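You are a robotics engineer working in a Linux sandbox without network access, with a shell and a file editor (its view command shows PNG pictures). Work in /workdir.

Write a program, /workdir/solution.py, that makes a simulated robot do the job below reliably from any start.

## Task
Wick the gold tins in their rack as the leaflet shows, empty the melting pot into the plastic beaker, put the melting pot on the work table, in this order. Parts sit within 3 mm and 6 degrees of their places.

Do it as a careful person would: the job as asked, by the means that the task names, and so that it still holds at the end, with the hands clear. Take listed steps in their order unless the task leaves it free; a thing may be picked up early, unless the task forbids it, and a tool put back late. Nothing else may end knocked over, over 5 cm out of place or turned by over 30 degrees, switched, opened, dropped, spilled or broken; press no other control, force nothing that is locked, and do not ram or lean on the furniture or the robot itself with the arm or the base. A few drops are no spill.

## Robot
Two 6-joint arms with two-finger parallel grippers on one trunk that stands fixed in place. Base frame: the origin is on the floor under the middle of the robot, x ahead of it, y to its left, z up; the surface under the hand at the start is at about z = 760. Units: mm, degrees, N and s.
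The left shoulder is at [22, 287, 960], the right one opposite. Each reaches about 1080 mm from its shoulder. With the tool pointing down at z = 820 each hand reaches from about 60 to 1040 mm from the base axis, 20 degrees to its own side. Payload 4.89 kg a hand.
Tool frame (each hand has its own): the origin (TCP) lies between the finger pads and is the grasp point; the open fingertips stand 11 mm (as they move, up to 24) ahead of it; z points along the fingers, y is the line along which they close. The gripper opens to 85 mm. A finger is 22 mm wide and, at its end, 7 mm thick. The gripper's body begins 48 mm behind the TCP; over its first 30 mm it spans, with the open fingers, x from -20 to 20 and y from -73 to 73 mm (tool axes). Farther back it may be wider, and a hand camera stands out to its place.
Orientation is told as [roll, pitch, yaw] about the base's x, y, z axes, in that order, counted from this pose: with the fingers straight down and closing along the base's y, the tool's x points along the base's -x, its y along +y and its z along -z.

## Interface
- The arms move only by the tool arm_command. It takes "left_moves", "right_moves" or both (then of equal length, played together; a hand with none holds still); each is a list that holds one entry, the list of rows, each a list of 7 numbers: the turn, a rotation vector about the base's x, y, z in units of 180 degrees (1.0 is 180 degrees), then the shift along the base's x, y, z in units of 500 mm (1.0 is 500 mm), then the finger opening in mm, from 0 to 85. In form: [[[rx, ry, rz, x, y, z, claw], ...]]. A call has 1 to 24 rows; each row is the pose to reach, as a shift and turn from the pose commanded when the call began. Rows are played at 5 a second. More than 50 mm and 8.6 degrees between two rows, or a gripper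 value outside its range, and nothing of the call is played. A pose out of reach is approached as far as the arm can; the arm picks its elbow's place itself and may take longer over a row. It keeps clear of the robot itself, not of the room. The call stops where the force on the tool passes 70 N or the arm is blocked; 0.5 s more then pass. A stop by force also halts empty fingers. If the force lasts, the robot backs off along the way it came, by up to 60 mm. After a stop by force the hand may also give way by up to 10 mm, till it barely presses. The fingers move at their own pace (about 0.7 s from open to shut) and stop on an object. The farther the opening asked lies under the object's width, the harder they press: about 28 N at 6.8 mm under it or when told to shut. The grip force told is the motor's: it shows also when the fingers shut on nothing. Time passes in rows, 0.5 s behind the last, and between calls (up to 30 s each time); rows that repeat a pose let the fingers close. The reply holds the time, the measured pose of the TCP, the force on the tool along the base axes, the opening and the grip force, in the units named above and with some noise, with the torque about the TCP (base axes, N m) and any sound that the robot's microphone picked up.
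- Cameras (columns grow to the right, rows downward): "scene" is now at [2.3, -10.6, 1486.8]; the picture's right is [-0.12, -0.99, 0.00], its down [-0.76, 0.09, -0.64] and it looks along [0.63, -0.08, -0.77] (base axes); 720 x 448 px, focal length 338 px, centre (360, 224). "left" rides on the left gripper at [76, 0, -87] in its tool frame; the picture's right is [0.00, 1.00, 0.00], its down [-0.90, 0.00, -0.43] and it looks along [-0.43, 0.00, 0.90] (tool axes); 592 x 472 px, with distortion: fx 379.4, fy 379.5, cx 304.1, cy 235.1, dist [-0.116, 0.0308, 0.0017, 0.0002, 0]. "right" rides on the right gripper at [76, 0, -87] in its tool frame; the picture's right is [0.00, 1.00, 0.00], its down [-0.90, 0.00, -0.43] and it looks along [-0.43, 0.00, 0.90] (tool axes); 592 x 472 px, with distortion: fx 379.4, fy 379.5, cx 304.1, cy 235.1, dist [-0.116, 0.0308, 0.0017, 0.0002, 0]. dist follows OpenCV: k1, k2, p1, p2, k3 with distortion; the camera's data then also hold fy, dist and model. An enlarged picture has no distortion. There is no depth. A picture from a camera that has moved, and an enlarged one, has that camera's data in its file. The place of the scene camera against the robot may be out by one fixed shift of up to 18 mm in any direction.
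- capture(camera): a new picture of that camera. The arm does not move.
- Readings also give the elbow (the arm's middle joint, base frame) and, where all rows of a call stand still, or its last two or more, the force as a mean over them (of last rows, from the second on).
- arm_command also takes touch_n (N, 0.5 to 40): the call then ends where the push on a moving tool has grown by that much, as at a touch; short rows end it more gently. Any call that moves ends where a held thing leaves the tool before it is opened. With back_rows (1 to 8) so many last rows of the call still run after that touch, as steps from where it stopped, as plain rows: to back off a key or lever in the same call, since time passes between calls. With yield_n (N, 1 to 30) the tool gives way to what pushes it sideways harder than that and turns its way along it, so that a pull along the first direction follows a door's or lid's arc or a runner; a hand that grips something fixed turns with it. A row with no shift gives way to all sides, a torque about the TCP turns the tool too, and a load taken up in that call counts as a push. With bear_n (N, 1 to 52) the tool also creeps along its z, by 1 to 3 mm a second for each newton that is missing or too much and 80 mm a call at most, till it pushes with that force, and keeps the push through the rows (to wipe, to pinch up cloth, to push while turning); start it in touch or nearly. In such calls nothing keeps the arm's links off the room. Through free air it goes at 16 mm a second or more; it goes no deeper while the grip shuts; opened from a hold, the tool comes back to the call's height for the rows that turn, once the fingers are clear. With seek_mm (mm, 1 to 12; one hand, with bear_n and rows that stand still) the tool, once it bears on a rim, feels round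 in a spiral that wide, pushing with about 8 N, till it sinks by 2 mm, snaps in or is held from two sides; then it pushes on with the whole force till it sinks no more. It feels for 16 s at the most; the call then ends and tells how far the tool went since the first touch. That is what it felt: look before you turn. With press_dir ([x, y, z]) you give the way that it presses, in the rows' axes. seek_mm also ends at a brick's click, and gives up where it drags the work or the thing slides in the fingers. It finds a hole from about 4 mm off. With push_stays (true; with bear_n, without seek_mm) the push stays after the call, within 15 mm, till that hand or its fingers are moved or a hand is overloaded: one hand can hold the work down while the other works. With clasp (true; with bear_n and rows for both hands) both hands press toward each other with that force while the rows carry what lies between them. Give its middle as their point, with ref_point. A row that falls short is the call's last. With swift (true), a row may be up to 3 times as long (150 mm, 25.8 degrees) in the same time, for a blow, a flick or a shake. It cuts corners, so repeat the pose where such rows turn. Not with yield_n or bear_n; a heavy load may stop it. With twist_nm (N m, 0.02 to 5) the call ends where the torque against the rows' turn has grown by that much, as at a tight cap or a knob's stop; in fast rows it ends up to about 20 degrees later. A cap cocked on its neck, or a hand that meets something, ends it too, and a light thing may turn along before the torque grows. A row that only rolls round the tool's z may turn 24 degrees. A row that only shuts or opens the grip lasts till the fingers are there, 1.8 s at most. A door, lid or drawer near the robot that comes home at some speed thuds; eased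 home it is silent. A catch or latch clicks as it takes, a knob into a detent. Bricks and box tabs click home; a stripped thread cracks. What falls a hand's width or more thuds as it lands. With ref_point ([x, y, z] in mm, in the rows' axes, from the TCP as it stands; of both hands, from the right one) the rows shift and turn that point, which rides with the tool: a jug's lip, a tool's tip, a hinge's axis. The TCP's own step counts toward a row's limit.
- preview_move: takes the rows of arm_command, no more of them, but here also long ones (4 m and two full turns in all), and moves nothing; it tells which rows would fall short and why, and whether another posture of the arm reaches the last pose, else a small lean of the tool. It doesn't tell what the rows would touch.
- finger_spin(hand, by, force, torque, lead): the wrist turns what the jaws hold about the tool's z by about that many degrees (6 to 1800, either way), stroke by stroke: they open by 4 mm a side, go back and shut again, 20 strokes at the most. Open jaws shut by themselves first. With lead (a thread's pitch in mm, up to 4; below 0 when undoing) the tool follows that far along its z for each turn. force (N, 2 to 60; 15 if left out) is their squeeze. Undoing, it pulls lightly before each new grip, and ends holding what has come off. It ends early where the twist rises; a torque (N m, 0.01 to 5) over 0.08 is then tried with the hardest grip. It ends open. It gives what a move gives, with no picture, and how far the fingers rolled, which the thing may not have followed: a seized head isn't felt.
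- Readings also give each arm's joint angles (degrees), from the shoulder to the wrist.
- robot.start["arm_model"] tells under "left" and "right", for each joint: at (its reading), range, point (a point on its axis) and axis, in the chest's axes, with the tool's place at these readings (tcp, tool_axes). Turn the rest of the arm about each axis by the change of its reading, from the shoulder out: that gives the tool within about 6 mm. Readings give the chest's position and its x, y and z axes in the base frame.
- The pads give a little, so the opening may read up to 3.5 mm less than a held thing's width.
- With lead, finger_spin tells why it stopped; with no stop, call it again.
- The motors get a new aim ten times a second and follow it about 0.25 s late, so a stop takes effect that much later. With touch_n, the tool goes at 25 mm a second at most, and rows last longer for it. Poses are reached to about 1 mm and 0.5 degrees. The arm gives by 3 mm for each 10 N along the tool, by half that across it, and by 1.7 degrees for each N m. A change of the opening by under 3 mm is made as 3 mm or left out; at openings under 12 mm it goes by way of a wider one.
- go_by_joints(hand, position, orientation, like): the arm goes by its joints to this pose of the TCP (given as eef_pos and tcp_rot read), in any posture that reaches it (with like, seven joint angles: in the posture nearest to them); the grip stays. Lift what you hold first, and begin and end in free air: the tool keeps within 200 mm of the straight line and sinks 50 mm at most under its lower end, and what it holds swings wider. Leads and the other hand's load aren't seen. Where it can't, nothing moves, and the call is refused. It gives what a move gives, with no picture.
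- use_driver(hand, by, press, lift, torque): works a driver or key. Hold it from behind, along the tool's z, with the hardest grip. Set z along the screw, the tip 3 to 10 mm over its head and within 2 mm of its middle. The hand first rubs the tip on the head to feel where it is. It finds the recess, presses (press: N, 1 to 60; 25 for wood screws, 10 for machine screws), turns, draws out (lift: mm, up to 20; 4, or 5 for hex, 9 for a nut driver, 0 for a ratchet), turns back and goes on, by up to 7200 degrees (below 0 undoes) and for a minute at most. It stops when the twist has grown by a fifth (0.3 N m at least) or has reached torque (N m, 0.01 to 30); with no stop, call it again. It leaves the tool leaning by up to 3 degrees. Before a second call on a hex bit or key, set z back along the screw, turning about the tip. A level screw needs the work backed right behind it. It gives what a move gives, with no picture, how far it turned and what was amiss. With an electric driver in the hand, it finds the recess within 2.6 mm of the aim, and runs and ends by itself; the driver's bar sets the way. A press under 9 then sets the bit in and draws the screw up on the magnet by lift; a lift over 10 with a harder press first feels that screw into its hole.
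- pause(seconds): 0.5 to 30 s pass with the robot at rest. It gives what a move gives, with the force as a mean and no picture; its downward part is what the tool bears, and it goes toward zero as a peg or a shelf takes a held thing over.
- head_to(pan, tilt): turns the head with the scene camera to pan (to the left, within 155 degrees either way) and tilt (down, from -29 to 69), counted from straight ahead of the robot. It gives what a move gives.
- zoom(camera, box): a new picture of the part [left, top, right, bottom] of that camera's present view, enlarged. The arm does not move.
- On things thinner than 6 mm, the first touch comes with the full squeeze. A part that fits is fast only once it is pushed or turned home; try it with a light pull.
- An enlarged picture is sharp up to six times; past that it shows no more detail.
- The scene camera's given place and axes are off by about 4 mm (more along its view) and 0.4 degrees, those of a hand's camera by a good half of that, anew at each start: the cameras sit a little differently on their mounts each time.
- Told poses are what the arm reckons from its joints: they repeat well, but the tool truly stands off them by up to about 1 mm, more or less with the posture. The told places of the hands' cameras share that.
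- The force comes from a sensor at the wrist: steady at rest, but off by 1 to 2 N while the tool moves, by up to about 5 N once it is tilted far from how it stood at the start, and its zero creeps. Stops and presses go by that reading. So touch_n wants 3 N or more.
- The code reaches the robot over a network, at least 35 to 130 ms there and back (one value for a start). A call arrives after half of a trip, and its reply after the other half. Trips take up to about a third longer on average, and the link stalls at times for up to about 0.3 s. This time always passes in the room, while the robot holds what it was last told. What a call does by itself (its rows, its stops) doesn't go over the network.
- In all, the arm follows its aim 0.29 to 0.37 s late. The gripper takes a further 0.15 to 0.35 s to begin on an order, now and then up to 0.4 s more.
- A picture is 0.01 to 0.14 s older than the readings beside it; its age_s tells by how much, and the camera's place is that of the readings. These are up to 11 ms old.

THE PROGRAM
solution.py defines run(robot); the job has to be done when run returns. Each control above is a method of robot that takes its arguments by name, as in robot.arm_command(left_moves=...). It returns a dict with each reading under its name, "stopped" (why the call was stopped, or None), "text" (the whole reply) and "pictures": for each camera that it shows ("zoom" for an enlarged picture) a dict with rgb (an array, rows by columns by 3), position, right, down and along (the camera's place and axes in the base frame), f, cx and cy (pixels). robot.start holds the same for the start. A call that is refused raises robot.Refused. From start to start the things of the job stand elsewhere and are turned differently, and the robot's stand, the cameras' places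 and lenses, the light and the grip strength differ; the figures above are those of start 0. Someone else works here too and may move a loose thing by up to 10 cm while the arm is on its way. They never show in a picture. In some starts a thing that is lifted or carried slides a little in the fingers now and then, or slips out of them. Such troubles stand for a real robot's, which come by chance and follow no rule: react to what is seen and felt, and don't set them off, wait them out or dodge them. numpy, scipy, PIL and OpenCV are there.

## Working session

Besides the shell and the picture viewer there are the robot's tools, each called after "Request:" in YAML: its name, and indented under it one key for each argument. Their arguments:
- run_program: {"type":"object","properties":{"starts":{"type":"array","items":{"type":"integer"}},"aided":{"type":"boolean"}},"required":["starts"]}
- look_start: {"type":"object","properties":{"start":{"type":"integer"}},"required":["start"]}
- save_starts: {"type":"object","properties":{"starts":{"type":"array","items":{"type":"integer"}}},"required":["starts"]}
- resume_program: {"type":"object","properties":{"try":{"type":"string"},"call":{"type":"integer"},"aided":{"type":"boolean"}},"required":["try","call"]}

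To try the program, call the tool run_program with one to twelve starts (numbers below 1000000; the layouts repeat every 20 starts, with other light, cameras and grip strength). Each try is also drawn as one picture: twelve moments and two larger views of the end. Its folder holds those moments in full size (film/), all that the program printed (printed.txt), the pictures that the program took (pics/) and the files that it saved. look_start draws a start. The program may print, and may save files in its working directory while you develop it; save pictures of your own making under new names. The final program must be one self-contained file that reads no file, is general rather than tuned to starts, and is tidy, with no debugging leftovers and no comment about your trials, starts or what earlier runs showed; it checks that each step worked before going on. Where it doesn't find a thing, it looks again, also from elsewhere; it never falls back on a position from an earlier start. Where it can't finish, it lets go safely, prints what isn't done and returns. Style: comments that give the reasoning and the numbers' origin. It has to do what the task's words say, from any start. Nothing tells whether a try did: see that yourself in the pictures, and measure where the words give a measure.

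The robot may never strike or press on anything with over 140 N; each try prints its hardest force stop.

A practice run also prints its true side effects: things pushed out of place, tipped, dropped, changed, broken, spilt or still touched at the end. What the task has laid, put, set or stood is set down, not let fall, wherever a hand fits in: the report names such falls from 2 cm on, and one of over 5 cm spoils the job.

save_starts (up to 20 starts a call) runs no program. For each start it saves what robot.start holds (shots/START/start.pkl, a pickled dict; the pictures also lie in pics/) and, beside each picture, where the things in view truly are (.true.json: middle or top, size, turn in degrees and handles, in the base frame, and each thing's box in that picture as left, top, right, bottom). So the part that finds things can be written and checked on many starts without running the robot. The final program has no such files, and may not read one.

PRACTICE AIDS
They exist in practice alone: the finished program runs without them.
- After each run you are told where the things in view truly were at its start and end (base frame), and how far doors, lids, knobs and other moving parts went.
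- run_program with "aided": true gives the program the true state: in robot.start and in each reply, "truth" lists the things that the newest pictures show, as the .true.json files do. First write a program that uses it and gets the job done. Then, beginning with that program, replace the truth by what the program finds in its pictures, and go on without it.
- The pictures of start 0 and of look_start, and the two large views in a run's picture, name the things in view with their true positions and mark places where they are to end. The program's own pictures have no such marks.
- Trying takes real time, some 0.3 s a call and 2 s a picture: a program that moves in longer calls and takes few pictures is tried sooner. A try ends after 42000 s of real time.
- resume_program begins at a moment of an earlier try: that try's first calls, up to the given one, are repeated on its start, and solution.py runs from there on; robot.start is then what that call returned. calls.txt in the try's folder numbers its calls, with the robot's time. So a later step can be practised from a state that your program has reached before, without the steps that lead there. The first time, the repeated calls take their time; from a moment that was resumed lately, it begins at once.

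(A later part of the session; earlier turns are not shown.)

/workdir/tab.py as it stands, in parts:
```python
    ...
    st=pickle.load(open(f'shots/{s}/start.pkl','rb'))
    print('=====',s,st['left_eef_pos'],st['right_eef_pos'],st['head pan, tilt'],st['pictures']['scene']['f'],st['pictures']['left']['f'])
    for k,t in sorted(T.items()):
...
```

```bash
cd /workdir; cat > dev/mont.py <<'E'
import pickle,cv2,numpy as np,sys
def mont(ims,cols,out,scale=1,labels=None):
    h=max(i.shape[0] for i in ims); w=max(i.shape[1] for i in ims)
    rows=(len(ims)+cols-1)//cols
    M=np.zeros((rows*h,cols*w,3),np.uint8)
    for k,i in enumerate(ims):
        if i.ndim==2: i=np.dstack([i]*3)
        M[k//cols*h:k//cols*h+i.shape[0],k%cols*w:k%cols*w+i.shape[1]]=i
        if labels: cv2.putText(M,str(labels[k]),(k%cols*w+4,k//cols*h+int(16/scale)),0,0.5/scale,(255,0,0),max(1,int(1/scale)))
    if scale!=1: M=cv2.resize(M,None,fx=scale,fy=scale,interpolation=cv2.INTER_AREA)
    cv2.imwrite(out,M[...,::-1])
if __name__=='__main__':
    log=pickle.load(open(sys.argv[1],'rb'))
    idx=[int(a) for a in sys.argv[4:]]
    mont([list(log[i-1][1]['pictures'].values())[0]['rgb'] for i in idx],int(sys.argv[2]),'/workdir/pics/m.png',float(sys.argv[3]),idx)
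E
python3 dev/mont.py runs/006_start0/log.pkl 3 1 1 2 4 5 6 8; cp pics/m.png pics/m1.png;  python3 dev/mont.py runs/006_start0/log.pkl 3 1 12 20 21 23 25 27;  cp pics/m.png pics/m2.png; python3 dev/mont.py runs/006_start0/log.pkl 3 1 32 36 38 43 47 49
```

```text
(no output)
```

View /workdir/pics/m1.png

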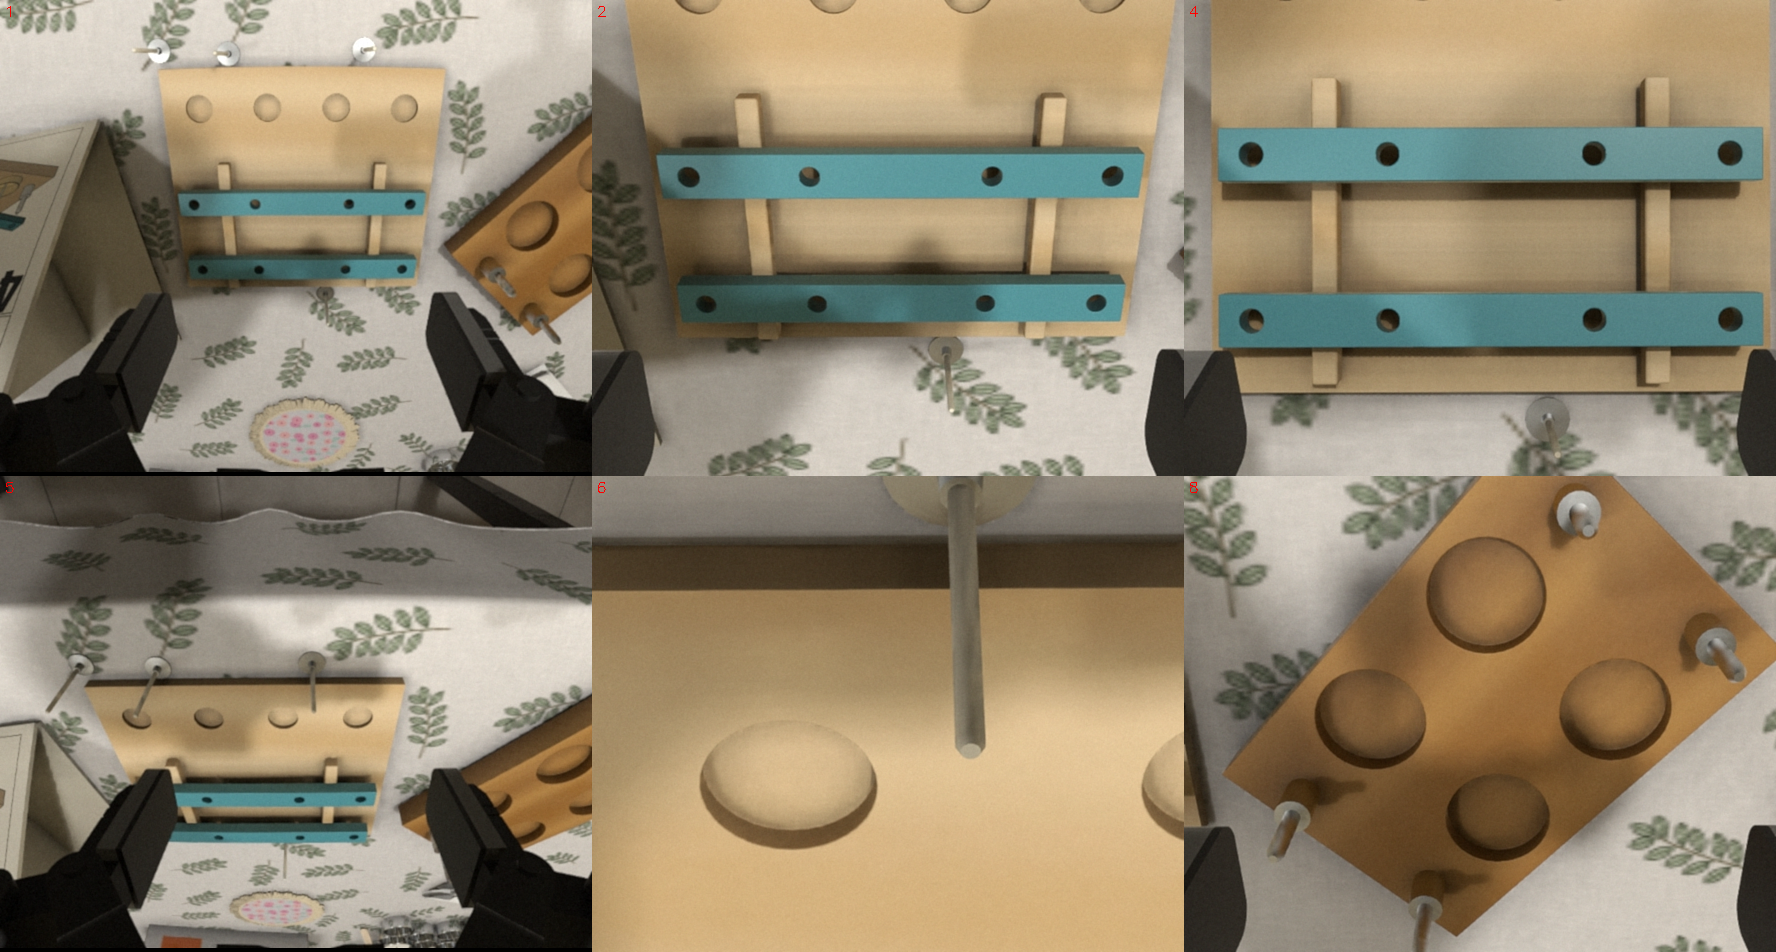

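View /workdir/pics/m2.png

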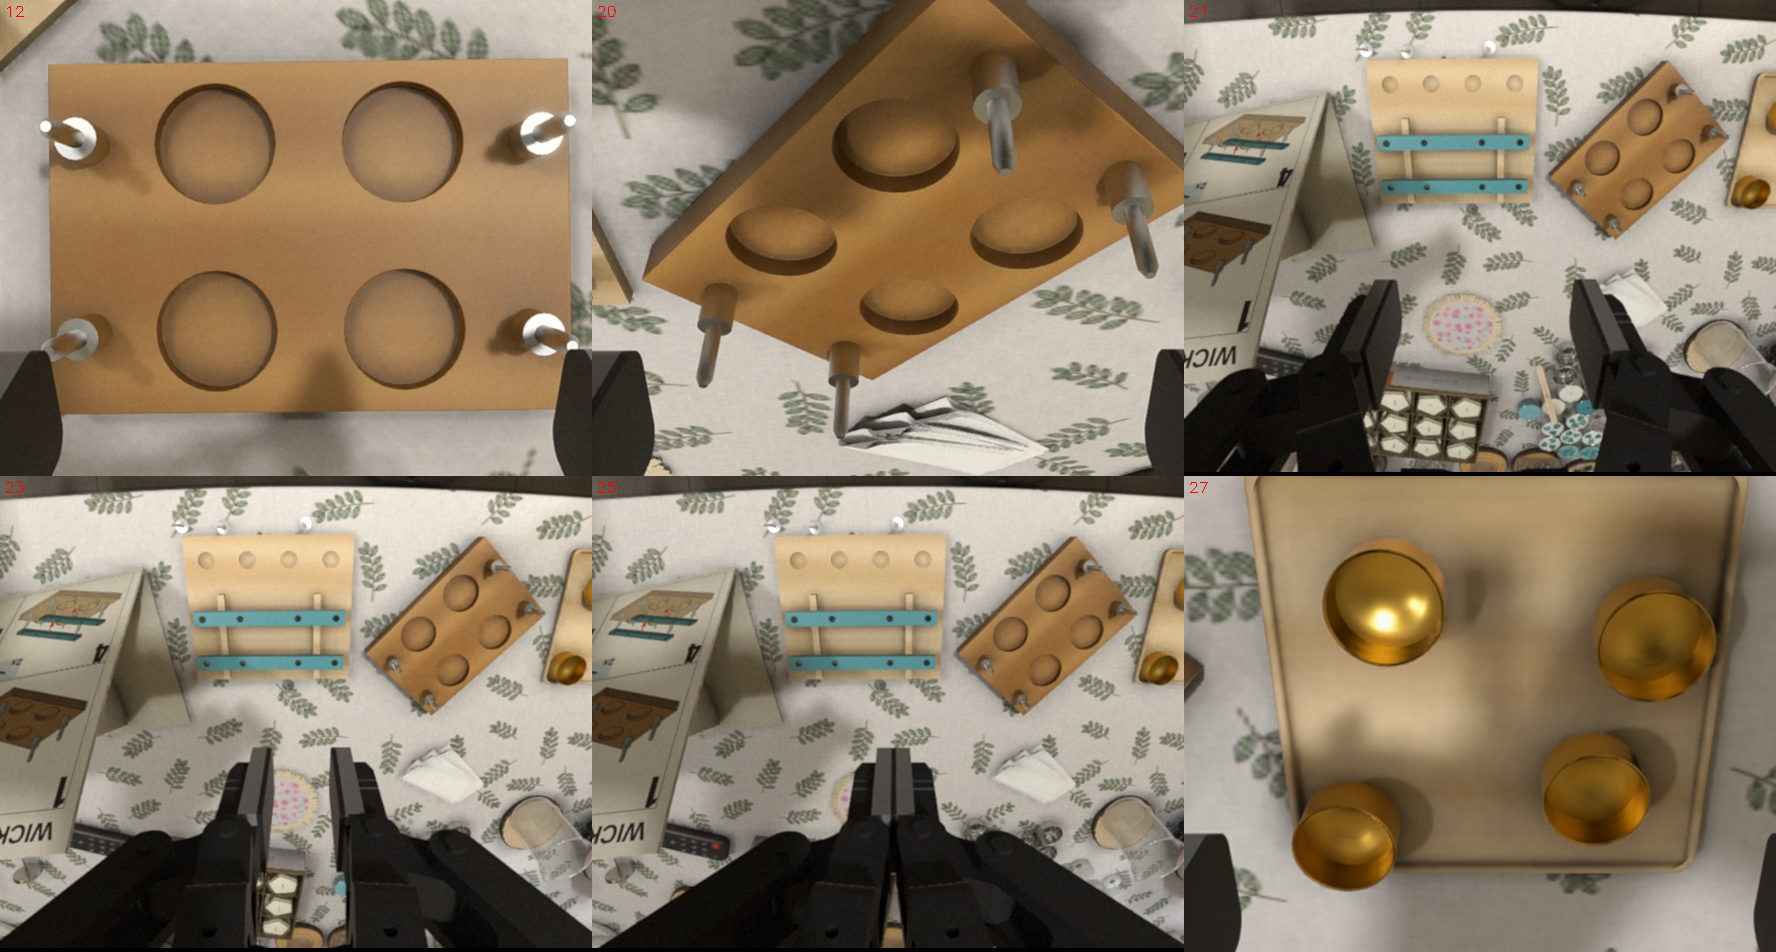

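View /workdir/pics/m.png

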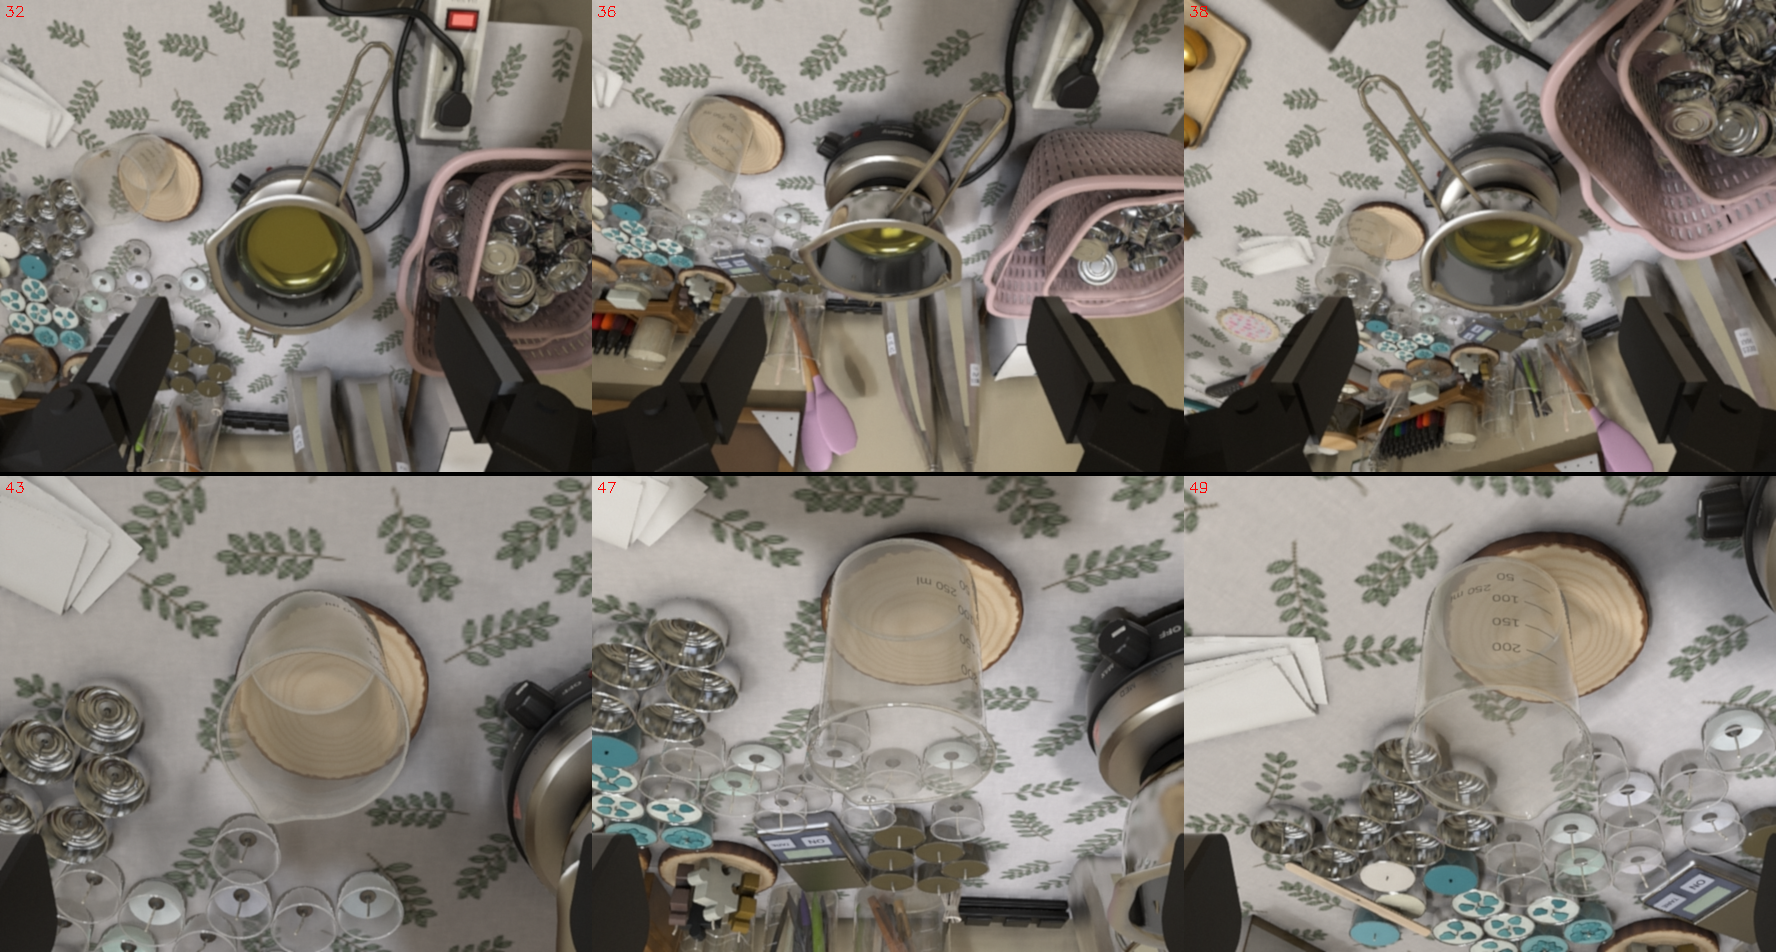

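```bash
cd /workdir; cat > dev/ba.py <<'E'
import pickle,cv2,numpy as np,sys
from scipy.spatial.transform import Rotation as Rot
from scipy.optimize import least_squares
class Cam:
    def __init__(s,p):
        s.rgb=p['rgb']; s.c=np.array(p['position'],float)
        R=np.array([p['right'],p['down'],p['along']],float).T
        u,_,vt=np.linalg.svd(R); s.R=u@vt
        s.K=np.array([[p['f'],0,p['cx']],[0,p.get('fy',p['f']),p['cy']],[0,0,1.]]); s.d=np.array(p.get('dist',np.zeros(5)),float)
    def fixed(s,x):
        import copy; o=copy.copy(s); o.c=s.c+s.R@x[:3]; o.R=s.R@Rot.from_rotvec(np.radians(x[3:6])).as_matrix(); return o
    def proj(s,P):
        q=(np.asarray(P,float)-s.c)@s.R; x=q[...,0]/q[...,2]; y=q[...,1]/q[...,2]
        k1,k2,p1,p2,k3=s.d; r=x*x+y*y; g=1+r*(k1+r*(k2+r*k3))
        x,y=x*g+2*p1*x*y+p2*(r+2*x*x),y*g+p1*(r+2*y*y)+2*p2*x*y
        return np.stack([x*s.K[0,0]+s.K[0,2],y*s.K[1,1]+s.K[1,2]],-1)
    def norm(s,uv):
        return np.c_[cv2.undistortPointsIter(np.array(uv,float).reshape(-1,1,2),s.K,s.d,None,None,(3,30,1e-9)).reshape(-1,2),np.ones(len(np.reshape(uv,(-1,2))))]
    def hit(s,uv,z):
        d=s.norm(uv)@s.R.T; return s.c+d*((z-s.c[2])/d[:,2])[:,None]
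    def top(s,z,x0,x1,y0,y1,res):
        xs=np.arange(x1,x0,-res); ys=np.arange(y1,y0,-res)
        P=np.stack([*np.meshgrid(xs,ys,indexing='ij'),np.full((len(xs),len(ys)),z)],-1)
        uv=s.proj(P).astype(np.float32)
        return cv2.remap(s.rgb,uv[...,0],uv[...,1],cv2.INTER_LINEAR)
def load(f):
    log=pickle.load(open(f,'rb'))
    return {i+1:Cam(list(l[1]['pictures'].values())[0]) for i,l in enumerate(log)},log
def matches(cams,ids):
    sift=cv2.SIFT_create(); F={}
    for i in ids:
        k,d=sift.detectAndCompute(cv2.cvtColor(cams[i].rgb,cv2.COLOR_RGB2GRAY),None)
        uv=np.array([a.pt for a in k]); F[i]=(uv,d,cams[i].hit(uv,760))
    M=[]
    for a in ids:
        for b in ids:
            if a<b:
                m=cv2.BFMatcher(crossCheck=True).match(F[a][1],F[b][1])
                ia=np.array([x.queryIdx for x in m]); ib=np.array([x.trainIdx for x in m])
                ok=np.linalg.norm(F[a][2][ia]-F[b][2][ib],axis=1)<7
                if ok.sum()>8: M.append((a,b,F[a][0][ia[ok]],F[b][0][ib[ok]]))
    return M
def calib(cams,ids):
    M=matches(cams,ids)
    def res(x):
        C={i:cams[i].fixed(x) for i in ids}
        return [(C[a].hit(ua,x[6])-C[b].hit(ub,x[6]))[:,:2] for a,b,ua,ub in M]
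    s=least_squares(lambda x:np.concatenate(res(x)).ravel(),np.r_[np.zeros(6),760],loss='cauchy',f_scale=.3)
    print(s.x.round(2))
    for m,r in zip(M,res(s.x)):
        if len(r)>25: print(m[0],m[1],len(r),np.median(r,0).round(2),np.median(np.abs(r-np.median(r,0)),0).round(2),end=' | ')
    print()
    return s.x
if __name__=='__main__':
    cams,log=load('/workdir/runs/006_start0/log.pkl')
    xr=calib(cams,[1,3,5,7,9,11,13,15,17,19,21])
    xl=calib(cams,[26,28,30,32,34,36,38,40,42,44,46,48])
    pickle.dump((xr,xl),open('/workdir/dev/cal0.pkl','wb'))
    for i in [1,2,6]: print(cams[i].K.ravel(),cams[i].rgb.shape)
    for i in [1,3,5,7,9,26,28]:
        p,R=log[i-1][1]['tcp']; print(((cams[i].c-p)@R).round(2),(R.T@cams[i].R).round(4).ravel())
E
python3 dev/ba.py
```

```text
[ 7.5000e-01 -5.0000e-02 -3.3900e+00  2.0000e-02  1.7000e-01  1.2000e-01
  7.5982e+02]
1 3 215 [0.25 0.12] [0.13 0.12] | 1 5 151 [0.19 0.21] [0.18 0.15] | 1 7 121 [0.24 0.12] [0.09 0.17] | 1 9 169 [0.03 0.24] [0.17 0.15] | 1 11 112 [ 0.3  -0.07] [0.12 0.13] | 1 13 77 [0.05 0.28] [0.13 0.12] | 1 15 98 [0.5  0.01] [0.2  0.16] | 1 17 78 [-0.05  0.11] [0.13 0.15] | 1 19 36 [0.2  0.71] [0.09 0.16] | 1 21 307 [0.2  0.23] [0.23 0.17] | 3 5 72 [-0.02  0.1 ] [0.14 0.13] | 3 7 101 [ 0.04 -0.04] [0.08 0.11] | 3 9 130 [-0.34 -0.01] [0.07 0.1 ] | 3 11 131 [ 0.05 -0.24] [0.16 0.11] | 3 13 66 [-0.2  0.1] [0.12 0.11] | 3 15 137 [ 0.16 -0.14] [0.11 0.14] | 3 17 107 [-0.31 -0.07] [0.14 0.12] | 3 19 58 [-0.05  0.45] [0.12 0.14] | 3 21 207 [-0.18  0.12] [0.15 0.14] | 5 7 48 [-0.01 -0.13] [0.12 0.14] | 5 9 38 [-0.36 -0.07] [0.14 0.14] | 5 11 41 [-0.08 -0.24] [0.18 0.12] | 5 15 31 [ 0.14 -0.22] [0.16 0.11] | 5 17 63 [-0.33 -0.17] [0.16 0.11] | 5 21 104 [-0.13 -0.07] [0.17 0.26] | 7 9 363 [-0.32  0.11] [0.22 0.21] |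 7 11 197 [-0.07 -0.06] [0.12 0.19] | 7 13 364 [-0.16  0.06] [0.14 0.16] | 7 15 103 [ 0.12 -0.09] [0.08 0.12] | 7 17 116 [-0.3  0. ] [0.25 0.19] | 7 19 221 [-0.02  0.34] [0.16 0.21] | 7 21 238 [-0.07  0.09] [0.19 0.19] | 9 11 239 [ 0.38 -0.17] [0.12 0.15] | 9 13 171 [ 0.16 -0.04] [0.15 0.19] | 9 15 200 [ 0.54 -0.08] [0.13 0.18] | 9 17 160 [ 0.04 -0.03] [0.18 0.14] | 9 19 127 [0.32 0.21] [0.19 0.26] | 9 21 352 [ 0.24 -0.14] [0.19 0.21] | 11 13 175 [-0.16  0.15] [0.16 0.17] | 11 15 95 [0.22 0.14] [0.1  0.15] | 11 17 177 [-0.35  0.17] [0.17 0.11] | 11 19 87 [0.05 0.31] [0.11 0.26] | 11 21 152 [-0.11  0.25] [0.15 0.2 ] | 13 15 61 [ 0.28 -0.1 ] [0.16 0.15] | 13 17 107 [-0.04  0.07] [0.23 0.16] | 13 19 115 [0.16 0.21] [0.11 0.19] | 13 21 167 [0.09 0.02] [0.18 0.19] | 15 17 129 [-0.45  0.01] [0.13 0.19] | 15 19 77 [-0.19  0.52] [0.17 0.2 ] | 15 21 118 [-0.3   0.13] [0.27 0.28] | 17 19 55 [0.29 0.44] [0.2  0.17] | 17 21 116 [0.16 0.14] [0.17 0.23] | 19 21 120 [-0.16 -0.26] [0.19 0.29] | 
[ 2.4000e-01 -6.0000e-02  1.3100e+00  7.0000e-02  7.0000e-02  4.0000e-02
  7.5907e+02]
26 28 159 [-0.23 -0.55] [0.12 0.13] | 26 30 101 [0.2  0.04] [0.15 0.22] | 26 32 42 [-0.6 -0.5] [0.39 0.24] | 26 34 62 [0.18 0.08] [0.22 0.19] | 26 36 28 [ 0.17 -0.03] [0.5  0.29] | 26 42 65 [-0.16 -0.46] [0.4  0.28] | 26 44 50 [ 0.11 -0.01] [0.38 0.25] | 26 46 82 [ 0.03 -0.22] [0.23 0.16] | 28 30 75 [0.37 0.55] [0.18 0.28] | 28 34 26 [0.11 0.7 ] [0.13 0.13] | 28 42 37 [-0.41  0.13] [0.12 0.11] | 28 44 26 [-0.07  0.7 ] [0.08 0.1 ] | 32 34 540 [0.89 0.53] [0.18 0.19] | 32 36 267 [0.5  0.36] [0.16 0.23] | 32 38 263 [ 0.43 -0.02] [0.12 0.21] | 32 40 212 [0.74 0.51] [0.14 0.13] | 32 42 475 [0.33 0.01] [0.13 0.15] | 32 44 438 [0.64 0.55] [0.1  0.12] | 32 46 157 [0.57 0.42] [0.22 0.24] | 32 48 394 [0.76 0.59] [0.18 0.2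 ] | 34 36 143 [-0.36 -0.16] [0.16 0.17] | 34 38 211 [-0.5  -0.51] [0.12 0.15] | 34 40 161 [-0.13  0.07] [0.12 0.14] | 34 42 361 [-0.49 -0.58] [0.13 0.23] | 34 44 460 [-0.25 -0.06] [0.1  0.13] | 34 46 128 [-0.23 -0.25] [0.21 0.19] | 34 48 272 [-0.04 -0.1 ] [0.2  0.14] | 36 38 111 [-0.09 -0.32] [0.14 0.23] | 36 40 115 [0.23 0.22] [0.12 0.15] | 36 42 175 [-0.13 -0.42] [0.19 0.35] | 36 44 170 [0.09 0.15] [0.15 0.19] | 36 46 72 [-0.07 -0.18] [0.25 0.23] | 36 48 367 [ 0.42 -0.07] [0.3  0.23] | 38 40 104 [0.33 0.6 ] [0.1  0.13] | 38 42 192 [-0.04  0.17] [0.12 0.21] | 38 44 155 [0.25 0.57] [0.1  0.13] | 38 46 38 [0.37 0.1 ] [0.25 0.25] | 38 48 179 [0.44 0.41] [0.27 0.39] | 40 42 378 [-0.33 -0.5 ] [0.18 0.23] | 40 44 247 [-0.11 -0.07] [0.12 0.11] | 40 46 78 [-0.21 -0.35] [0.24 0.22] | 40 48 97 [-0.04 -0.12] [0.09 0.12] | 42 44 657 [0.26 0.58] [0.11 0.2 ] | 42 46 302 [0.21 0.42] [0.18 0.29] | 42 48 361 [0.49 0.55] [0.16 0.2 ] | 44 46 187 [-0.05 -0.18] [0.16 0.16] | 44 48 353 [ 0.2  -0.04] [0.16 0.14] | 46 48 171 [0.26 0.18] [0.19 0.13] | 
[379.4   0.  304.1   0.  379.5 235.1   0.    0.    1. ] (472, 592, 3)
[736.4   0.  312.8   0.  736.4 236.7   0.    0.    1. ] (476, 592, 3)
[2.2377e+03 0.0000e+00 3.2050e+02 0.0000e+00 2.2377e+03 2.6830e+02
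 0.0000e+00 0.0000e+00 1.0000e+00] (476, 592, 3)
[ 75.5   -0.25 -87.1 ] [-6.000e-04 -9.018e-01 -4.321e-01  1.000e+00 -7.000e-04  2.000e-04
 -5.000e-04 -4.321e-01  9.018e-01]
[ 75.7   -0.4  -87.15] [-5.000e-04 -9.023e-01 -4.311e-01  1.000e+00 -9.000e-04  7.000e-04
 -1.000e-03 -4.311e-01  9.023e-01]
[ 75.69  -0.17 -86.99] [-1.000e-04 -9.026e-01 -4.304e-01  1.000e+00  1.000e-04 -6.000e-04
  6.000e-04 -4.304e-01  9.026e-01]
[ 76.2   -0.5  -86.73] [ 6.000e-04 -9.016e-01 -4.326e-01  1.000e+00  7.000e-04  1.000e-04
  2.000e-04 -4.326e-01  9.016e-01]
[ 75.75  -0.21 -86.87] [-7.000e-04 -9.022e-01 -4.313e-01  1.000e+00 -1.000e-04 -1.400e-03
  1.200e-03 -4.313e-01  9.022e-01]
[ 76.85  -0.75 -85.94] [ 2.000e-04 -9.027e-01 -4.303e-01  1.000e+00  9.000e-04 -1.400e-03
  1.600e-03 -4.303e-01  9.027e-01]
[ 76.1   -0.6  -85.28] [-4.000e-04 -9.027e-01 -4.304e-01  1.000e+00 -6.000e-04  4.000e-04
 -6.000e-04 -4.304e-01  9.027e-01]
```

```bash
cd /workdir; cat > dev/meas.py <<'E'
from ba import *
from mont import mont
cams,log=load('/workdir/runs/006_start0/log.pkl')
xr,xl=pickle.load(open('/workdir/dev/cal0.pkl','rb'))
# pixel convention
for a,b in [(1,2),(7,8),(11,12),(5,6),(26,27),(42,43)]:
    A,B=cams[a],cams[b]
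    h,w=B.rgb.shape[:2]; u,v=np.meshgrid(np.arange(w),np.arange(h))
    d=B.norm(np.c_[u.ravel(),v.ravel()])@B.R.T*200+B.c
    uv=A.proj(d).reshape(h,w,2).astype(np.float32)
    W=cv2.remap(A.rgb,uv[...,0],uv[...,1],cv2.INTER_CUBIC)
    g=lambda x:cv2.GaussianBlur(cv2.cvtColor(x,cv2.COLOR_RGB2GRAY).astype(np.float32),(0,0),2)
    _,M=cv2.findTransformECC(g(B.rgb),g(W),np.eye(2,3,dtype=np.float32),cv2.MOTION_TRANSLATION)
    print(a,b,M[:,2],B.K[0,0]/A.K[0,0],(B.c-A.c))
C={i:cams[i].fixed(xr if i<26 else xl) for i in cams}
def circ(c,r,z,n=48):
    a=np.arange(n)*2*np.pi/n
    return np.c_[c[0]+r*np.cos(a),c[1]+r*np.sin(a),np.full(n,z)],np.c_[-np.sin(a),np.cos(a),0*a]
def line(a,b,n=20):
    a,b=np.array(a,float),np.array(b,float); t=np.linspace(0.03,.97,n)[:,None]
    return a+(b-a)*t,np.tile((b-a)/np.linalg.norm(b-a),(n,1))
def place(parts,x,y,yaw):
    R=Rot.from_euler('z',yaw,degrees=True).as_matrix()
    return np.vstack([p for p,t in parts])@R.T+[x,y,0],np.vstack([t for p,t in parts])@R.T
def fit(model,x,cs,ranges=(8,4,3,2,2)):
    x=np.array(x,float)
    for rg in ranges:
        obs=[]
        P,T=model(x)
        for c in cs:
            uv=c.proj(P); t=c.proj(P+.1*T)-uv; t/=np.linalg.norm(t,axis=1)[:,None]; n=t[:,::-1]*[1,-1]
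            s=np.arange(-rg-1,rg+1.01,.25); q=(uv[:,None]+n[:,None]*s[:,None]).astype(np.float32)
            im=cv2.GaussianBlur(c.rgb.astype(np.float32),(0,0),.7)
            pr=cv2.remap(im,q[...,0],q[...,1],cv2.INTER_CUBIC)
            g=np.linalg.norm(pr[:,8:]-pr[:,:-8],axis=2); k=g.argmax(1)
            h,w=im.shape[:2]
            ok=(g.max(1)>10)&(k>0)&(k<g.shape[1]-1)&(uv>5).all(1)&(uv<[w-5,h-5]).all(1)
            obs.append((c,ok,uv+n*s[4:-4][k][:,None],n))
        def res(x):
            P,_=model(x); return np.concatenate([((c.proj(P)-e)*n).sum(1)[ok] for c,ok,e,n in obs])
        s=least_squares(res,x,loss='cauchy',f_scale=.5); x=s.x
    print(x.round(2),'n',len(s.fun),'med',np.median(np.abs(s.fun)).round(2))
    return x
def draw(c,P):
    im=c.rgb.copy()
    for u in c.proj(P): cv2.circle(im,tuple((u*16).round().astype(int)),12,(255,0,255),-1,cv2.LINE_AA,4)
    return im
if __name__=='__main__':
    rc=[C[i] for i in range(8,21,2)]
    def rack(x):
        L,W,z=x[3],x[4],x[5]
        parts=[circ((a*x[6],b*x[7]),x[8],z) for a in(-1,1) for b in(-1,1)]
        parts+=[line((-L,b*W,z),(L,b*W,z)) for b in(-1,1)]+[line((b*L,-W,z),(b*L,W,z)) for b in(-1,1)]
        return place(parts,*x[:3])
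    x=fit(rack,[471,-126,137,86,58,778,31,31,19.7],rc)
    for zz in [768,771,773]:
        fit(lambda y:place([circ((a*x[6],b*x[7]),x[8],y[0]) for a in(-1,1) for b in(-1,1)],*x[:3]),[zz],rc[-1:]+rc[4:5],(4,3,2))
    sh=lambda y:place([circ((a*y[0],b*y[1]),y[2],y[3],24) for a in(-1,1) for b in(-1,1)],*x[:3])
    y=fit(sh,[72,31,6,796],rc)
    tp=fit(sh,[72,31,1.5,821],rc,(3,2,2))
    def bar(x):
        L,W,z=x[3],x[4],x[5]
        parts=[circ((a*b,0),x[8],z,24) for a in(-1,1) for b in x[6:8]]
        parts+=[line((-L,b*W,z),(L,b*W,z)) for b in(-1,1)]+[line((b*L,-W,z),(b*L,W,z),6) for b in(-1,1)]
        return place(parts,*x[:3])
    b1=fit(bar,[455,-335,90,82,8,783,31,72,3.5],[C[2],C[4],C[5]],(4,3,2,2))
    b2=fit(bar,[505,-335,90,82,8,783,31,72,3.5],[C[2],C[4],C[5]],(4,3,2,2))
    for t in [(491,116),(512,23),(432,132),(419,44)]:
        fit(lambda y:circ(y[:2],y[2],y[3]),[*t,19,783],[C[27],C[29],C[31]],(5,3,2))
    mont([draw(C[20],np.vstack([rack(x)[0],sh(y)[0],sh(tp)[0]]))[:,:],draw(C[16],np.vstack([rack(x)[0],sh(y)[0],sh(tp)[0]]))],2,'/workdir/pics/m.png',1.5)
E
cd dev; python3 meas.py
```

```text
1 2 [-0.6027743  -0.23786747] 1.940959409594096 [0.1 0.  0. ]
7 8 [-1.1144568 -1.2139579] 1.940959409594096 [0.2 0.1 0.2]
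11 12 [-1.3395075   0.13993566] 1.940959409594096 [-0.2  0.   0.1]
5 6 [-2.82678   -1.6398016] 5.897996837111228 [0.1 0.  0. ]
26 27 [-0.58663815 -0.33266515] 1.940959409594096 [ 0.2  0.  -0.1]
42 43 [ 0.19448473 -0.97615165] 1.940959409594096 [ 0.  -0.1  0.1]
[ 471.27 -126.92  137.48   85.75   57.9   779.87   30.93   30.89   19.95] n 1736 med 0.49
[769.66] n 87 med 0.8
[772.14] n 162 med 0.47
[772.14] n 162 med 0.47
[ 71.8   30.92   6.5  796.22] n 567 med 0.48
[ 71.82  30.94   1.5  821.05] n 523 med 0.51
[ 455.83 -335.43   90.01   81.75    7.92  782.86   30.99   71.9     3.62] n 413 med 0.26
[ 505.76 -335.46   90.02   81.7     7.94  782.89   30.98   71.89    3.59] n 406 med 0.26
[489.68 115.62  19.22 782.38] n 117 med 0.35
[510.82  22.42  18.92 782.18] n 135 med 0.49
[430.8  131.51  18.7  783.32] n 128 med 0.46
[417.93  43.58  19.21 782.06] n 127 med 0.49
```

View /workdir/pics/m.png

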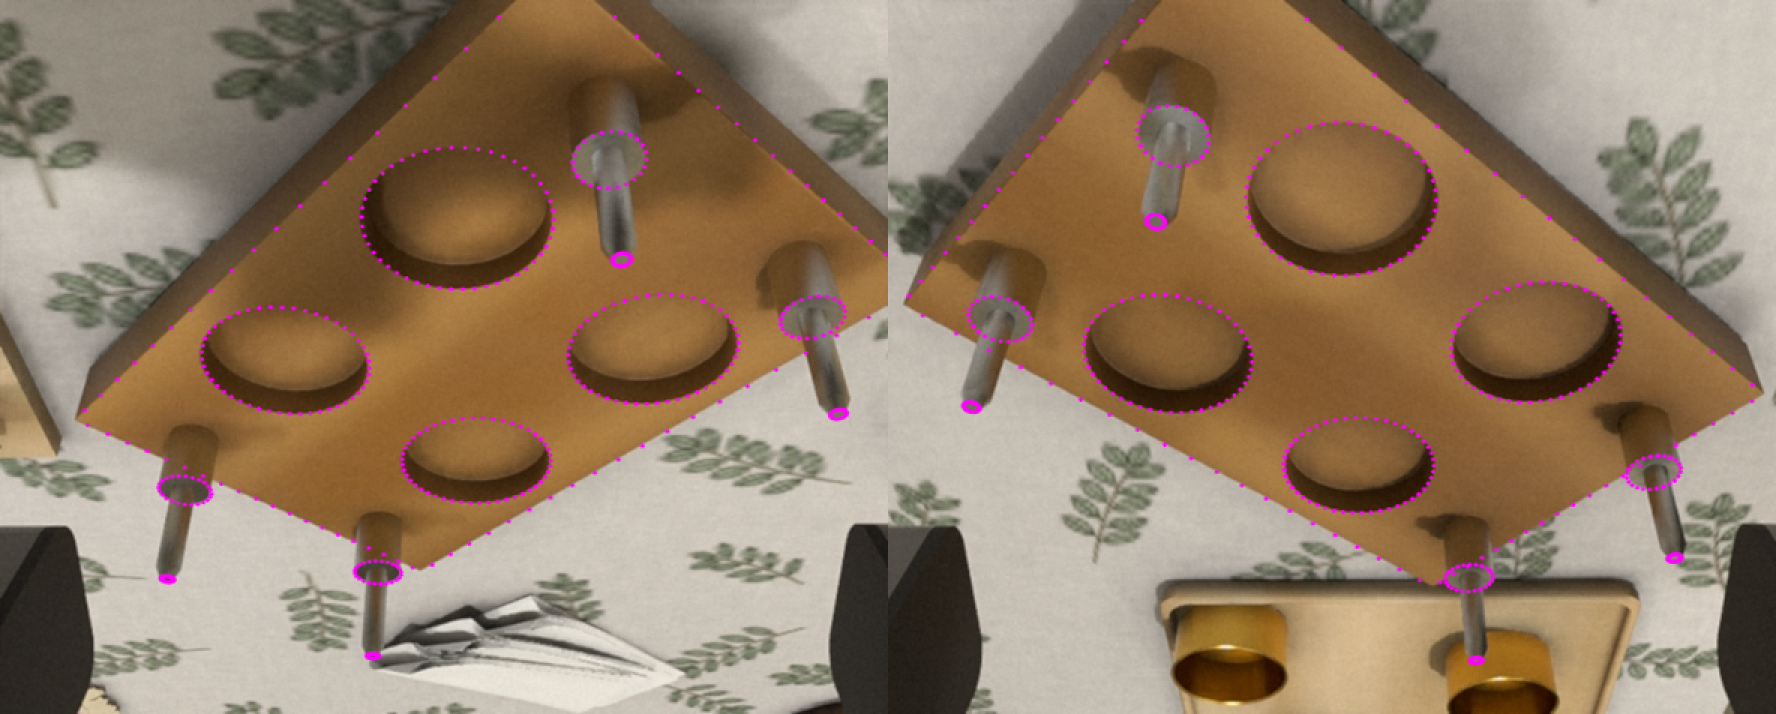

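```bash
cd /workdir/dev; sed -i "s/\[p\['f'\],0,p\['cx'\]\],\[0,p.get('fy',p\['f'\]),p\['cy'\]\]/[p['f'],0,p['cx']-.5],[0,p.get('fy',p['f']),p['cy']-.5]/" ba.py; python3 ba.py | grep -v '|' | head -4; cat > m2.py <<'E'
from ba import *
from mont import mont
cams,log=load('/workdir/runs/006_start0/log.pkl')
xr,xl=pickle.load(open('/workdir/dev/cal0.pkl','rb'))
C={i:cams[i].fixed(xr if i<26 else xl) for i in cams}
def potview(c,z,res=.3):
    a=np.radians(-110+90); e1=np.array([np.cos(a),np.sin(a),0]); e2=np.array([-np.sin(a),np.cos(a),0])
    s=np.arange(160,-160,-res); t=np.arange(75,-75,-res)
    P=np.array([760,220,z])+s[:,None,None]*e1+t[None,:,None]*e2
    uv=c.proj(P).astype(np.float32)
    im=cv2.remap(c.rgb,uv[...,0],uv[...,1],cv2.INTER_CUBIC)
    for k in range(-150,160,10):
        y=int((160-k)/res); cv2.line(im,(0,y),(8 if k%50 else 500,y),(255,0,0),1)
        if k%50==0: cv2.putText(im,str(k),(10,y-2),0,.4,(255,0,0))
    for k in range(-70,80,10):
        x=int((75-k)/res); cv2.line(im,(x,0),(x,8 if k%50 else 1100),(255,0,0),1)
    return im
mont([potview(C[i],896) for i in (33,35,36,40)],4,'/workdir/pics/m.png',.9)
E
python3 m2.py
```

```text
[ 6.8000e-01 -1.0000e-01 -3.3600e+00  8.0000e-02  1.2000e-01  1.1000e-01
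  7.5983e+02]
[ 1.0000e-02 -3.1000e-01  1.3400e+00  1.1000e-01  3.0000e-02  4.0000e-02
  7.5899e+02]
```

View /workdir/pics/m.png

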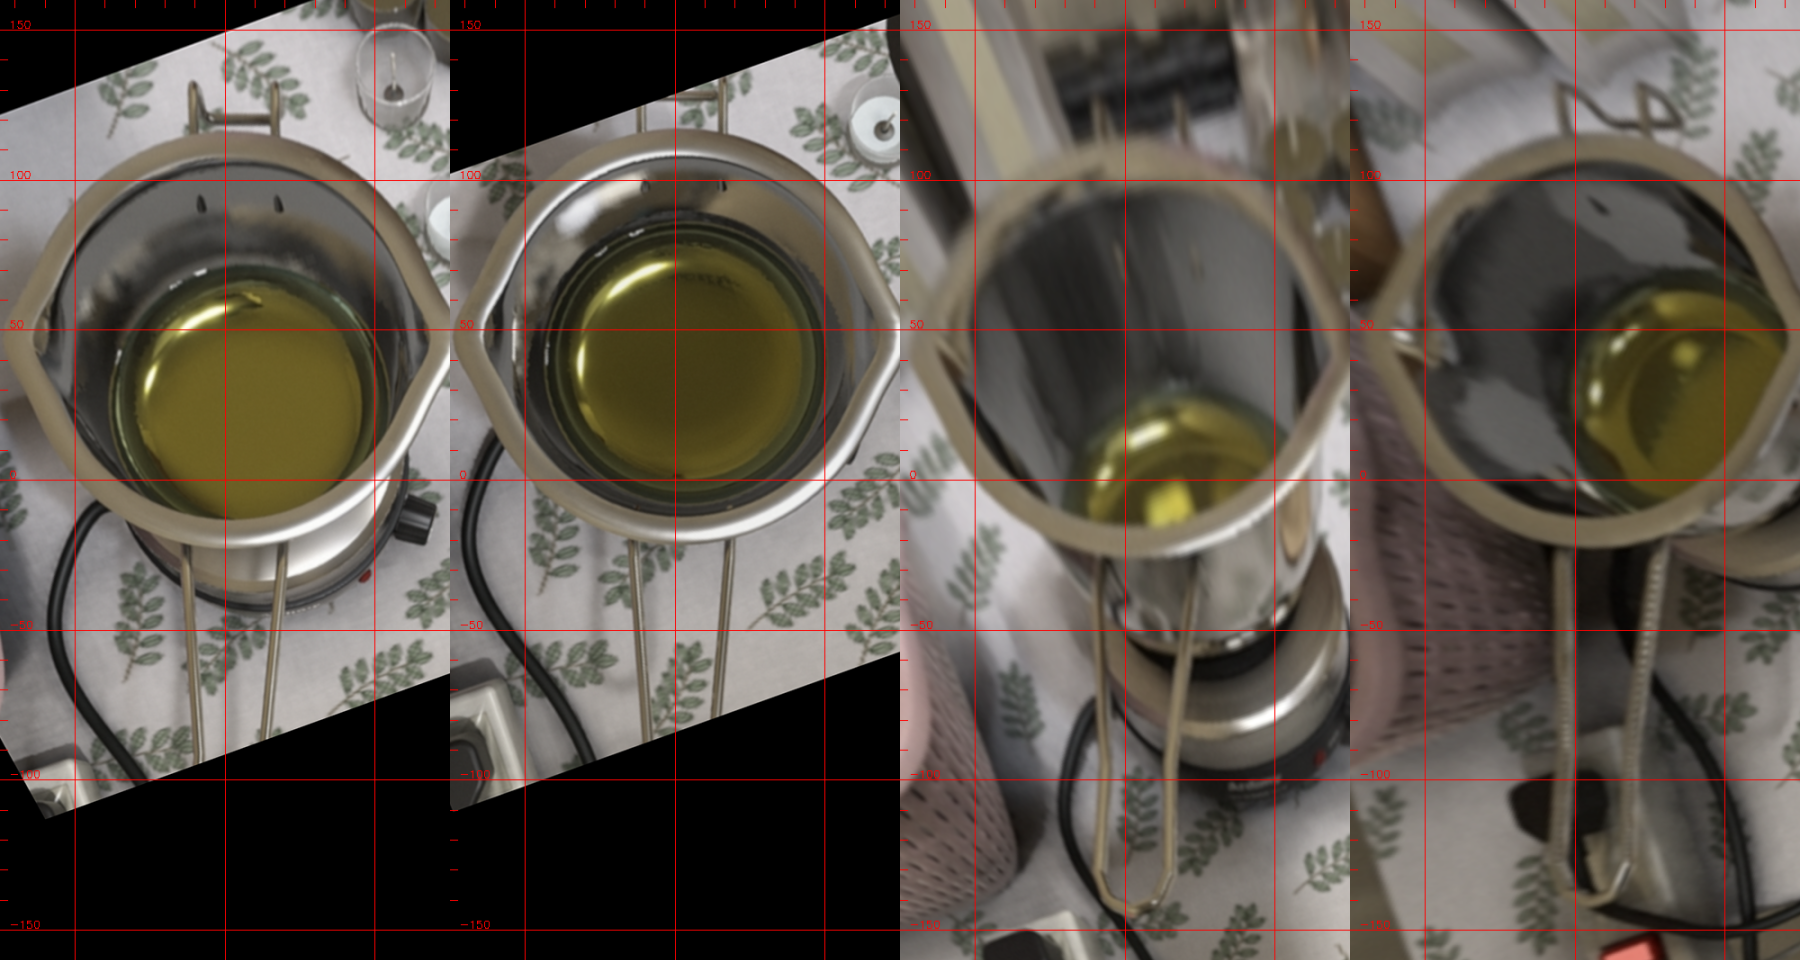

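```bash
cd /workdir/dev; cat > m3.py <<'E'
from ba import *
from mont import mont
import json
ims=[]
for s in range(20):
    st=pickle.load(open(f'/workdir/shots/{s}/start.pkl','rb'))
    T=[t for t in json.load(open(f'/workdir/shots/{s}/pics/000_scene.true.json'))['things'] if t['name']=='work table'][0]['top']
    ims.append(Cam(st['pictures']['scene']).top(760,T[0]-470,T[0]+130,T[1]-250,T[1]+750,2.1))
mont(ims,4,'/workdir/pics/m.png',1,list(range(20)))
E
python3 m3.py
```

```text
(no output)
```

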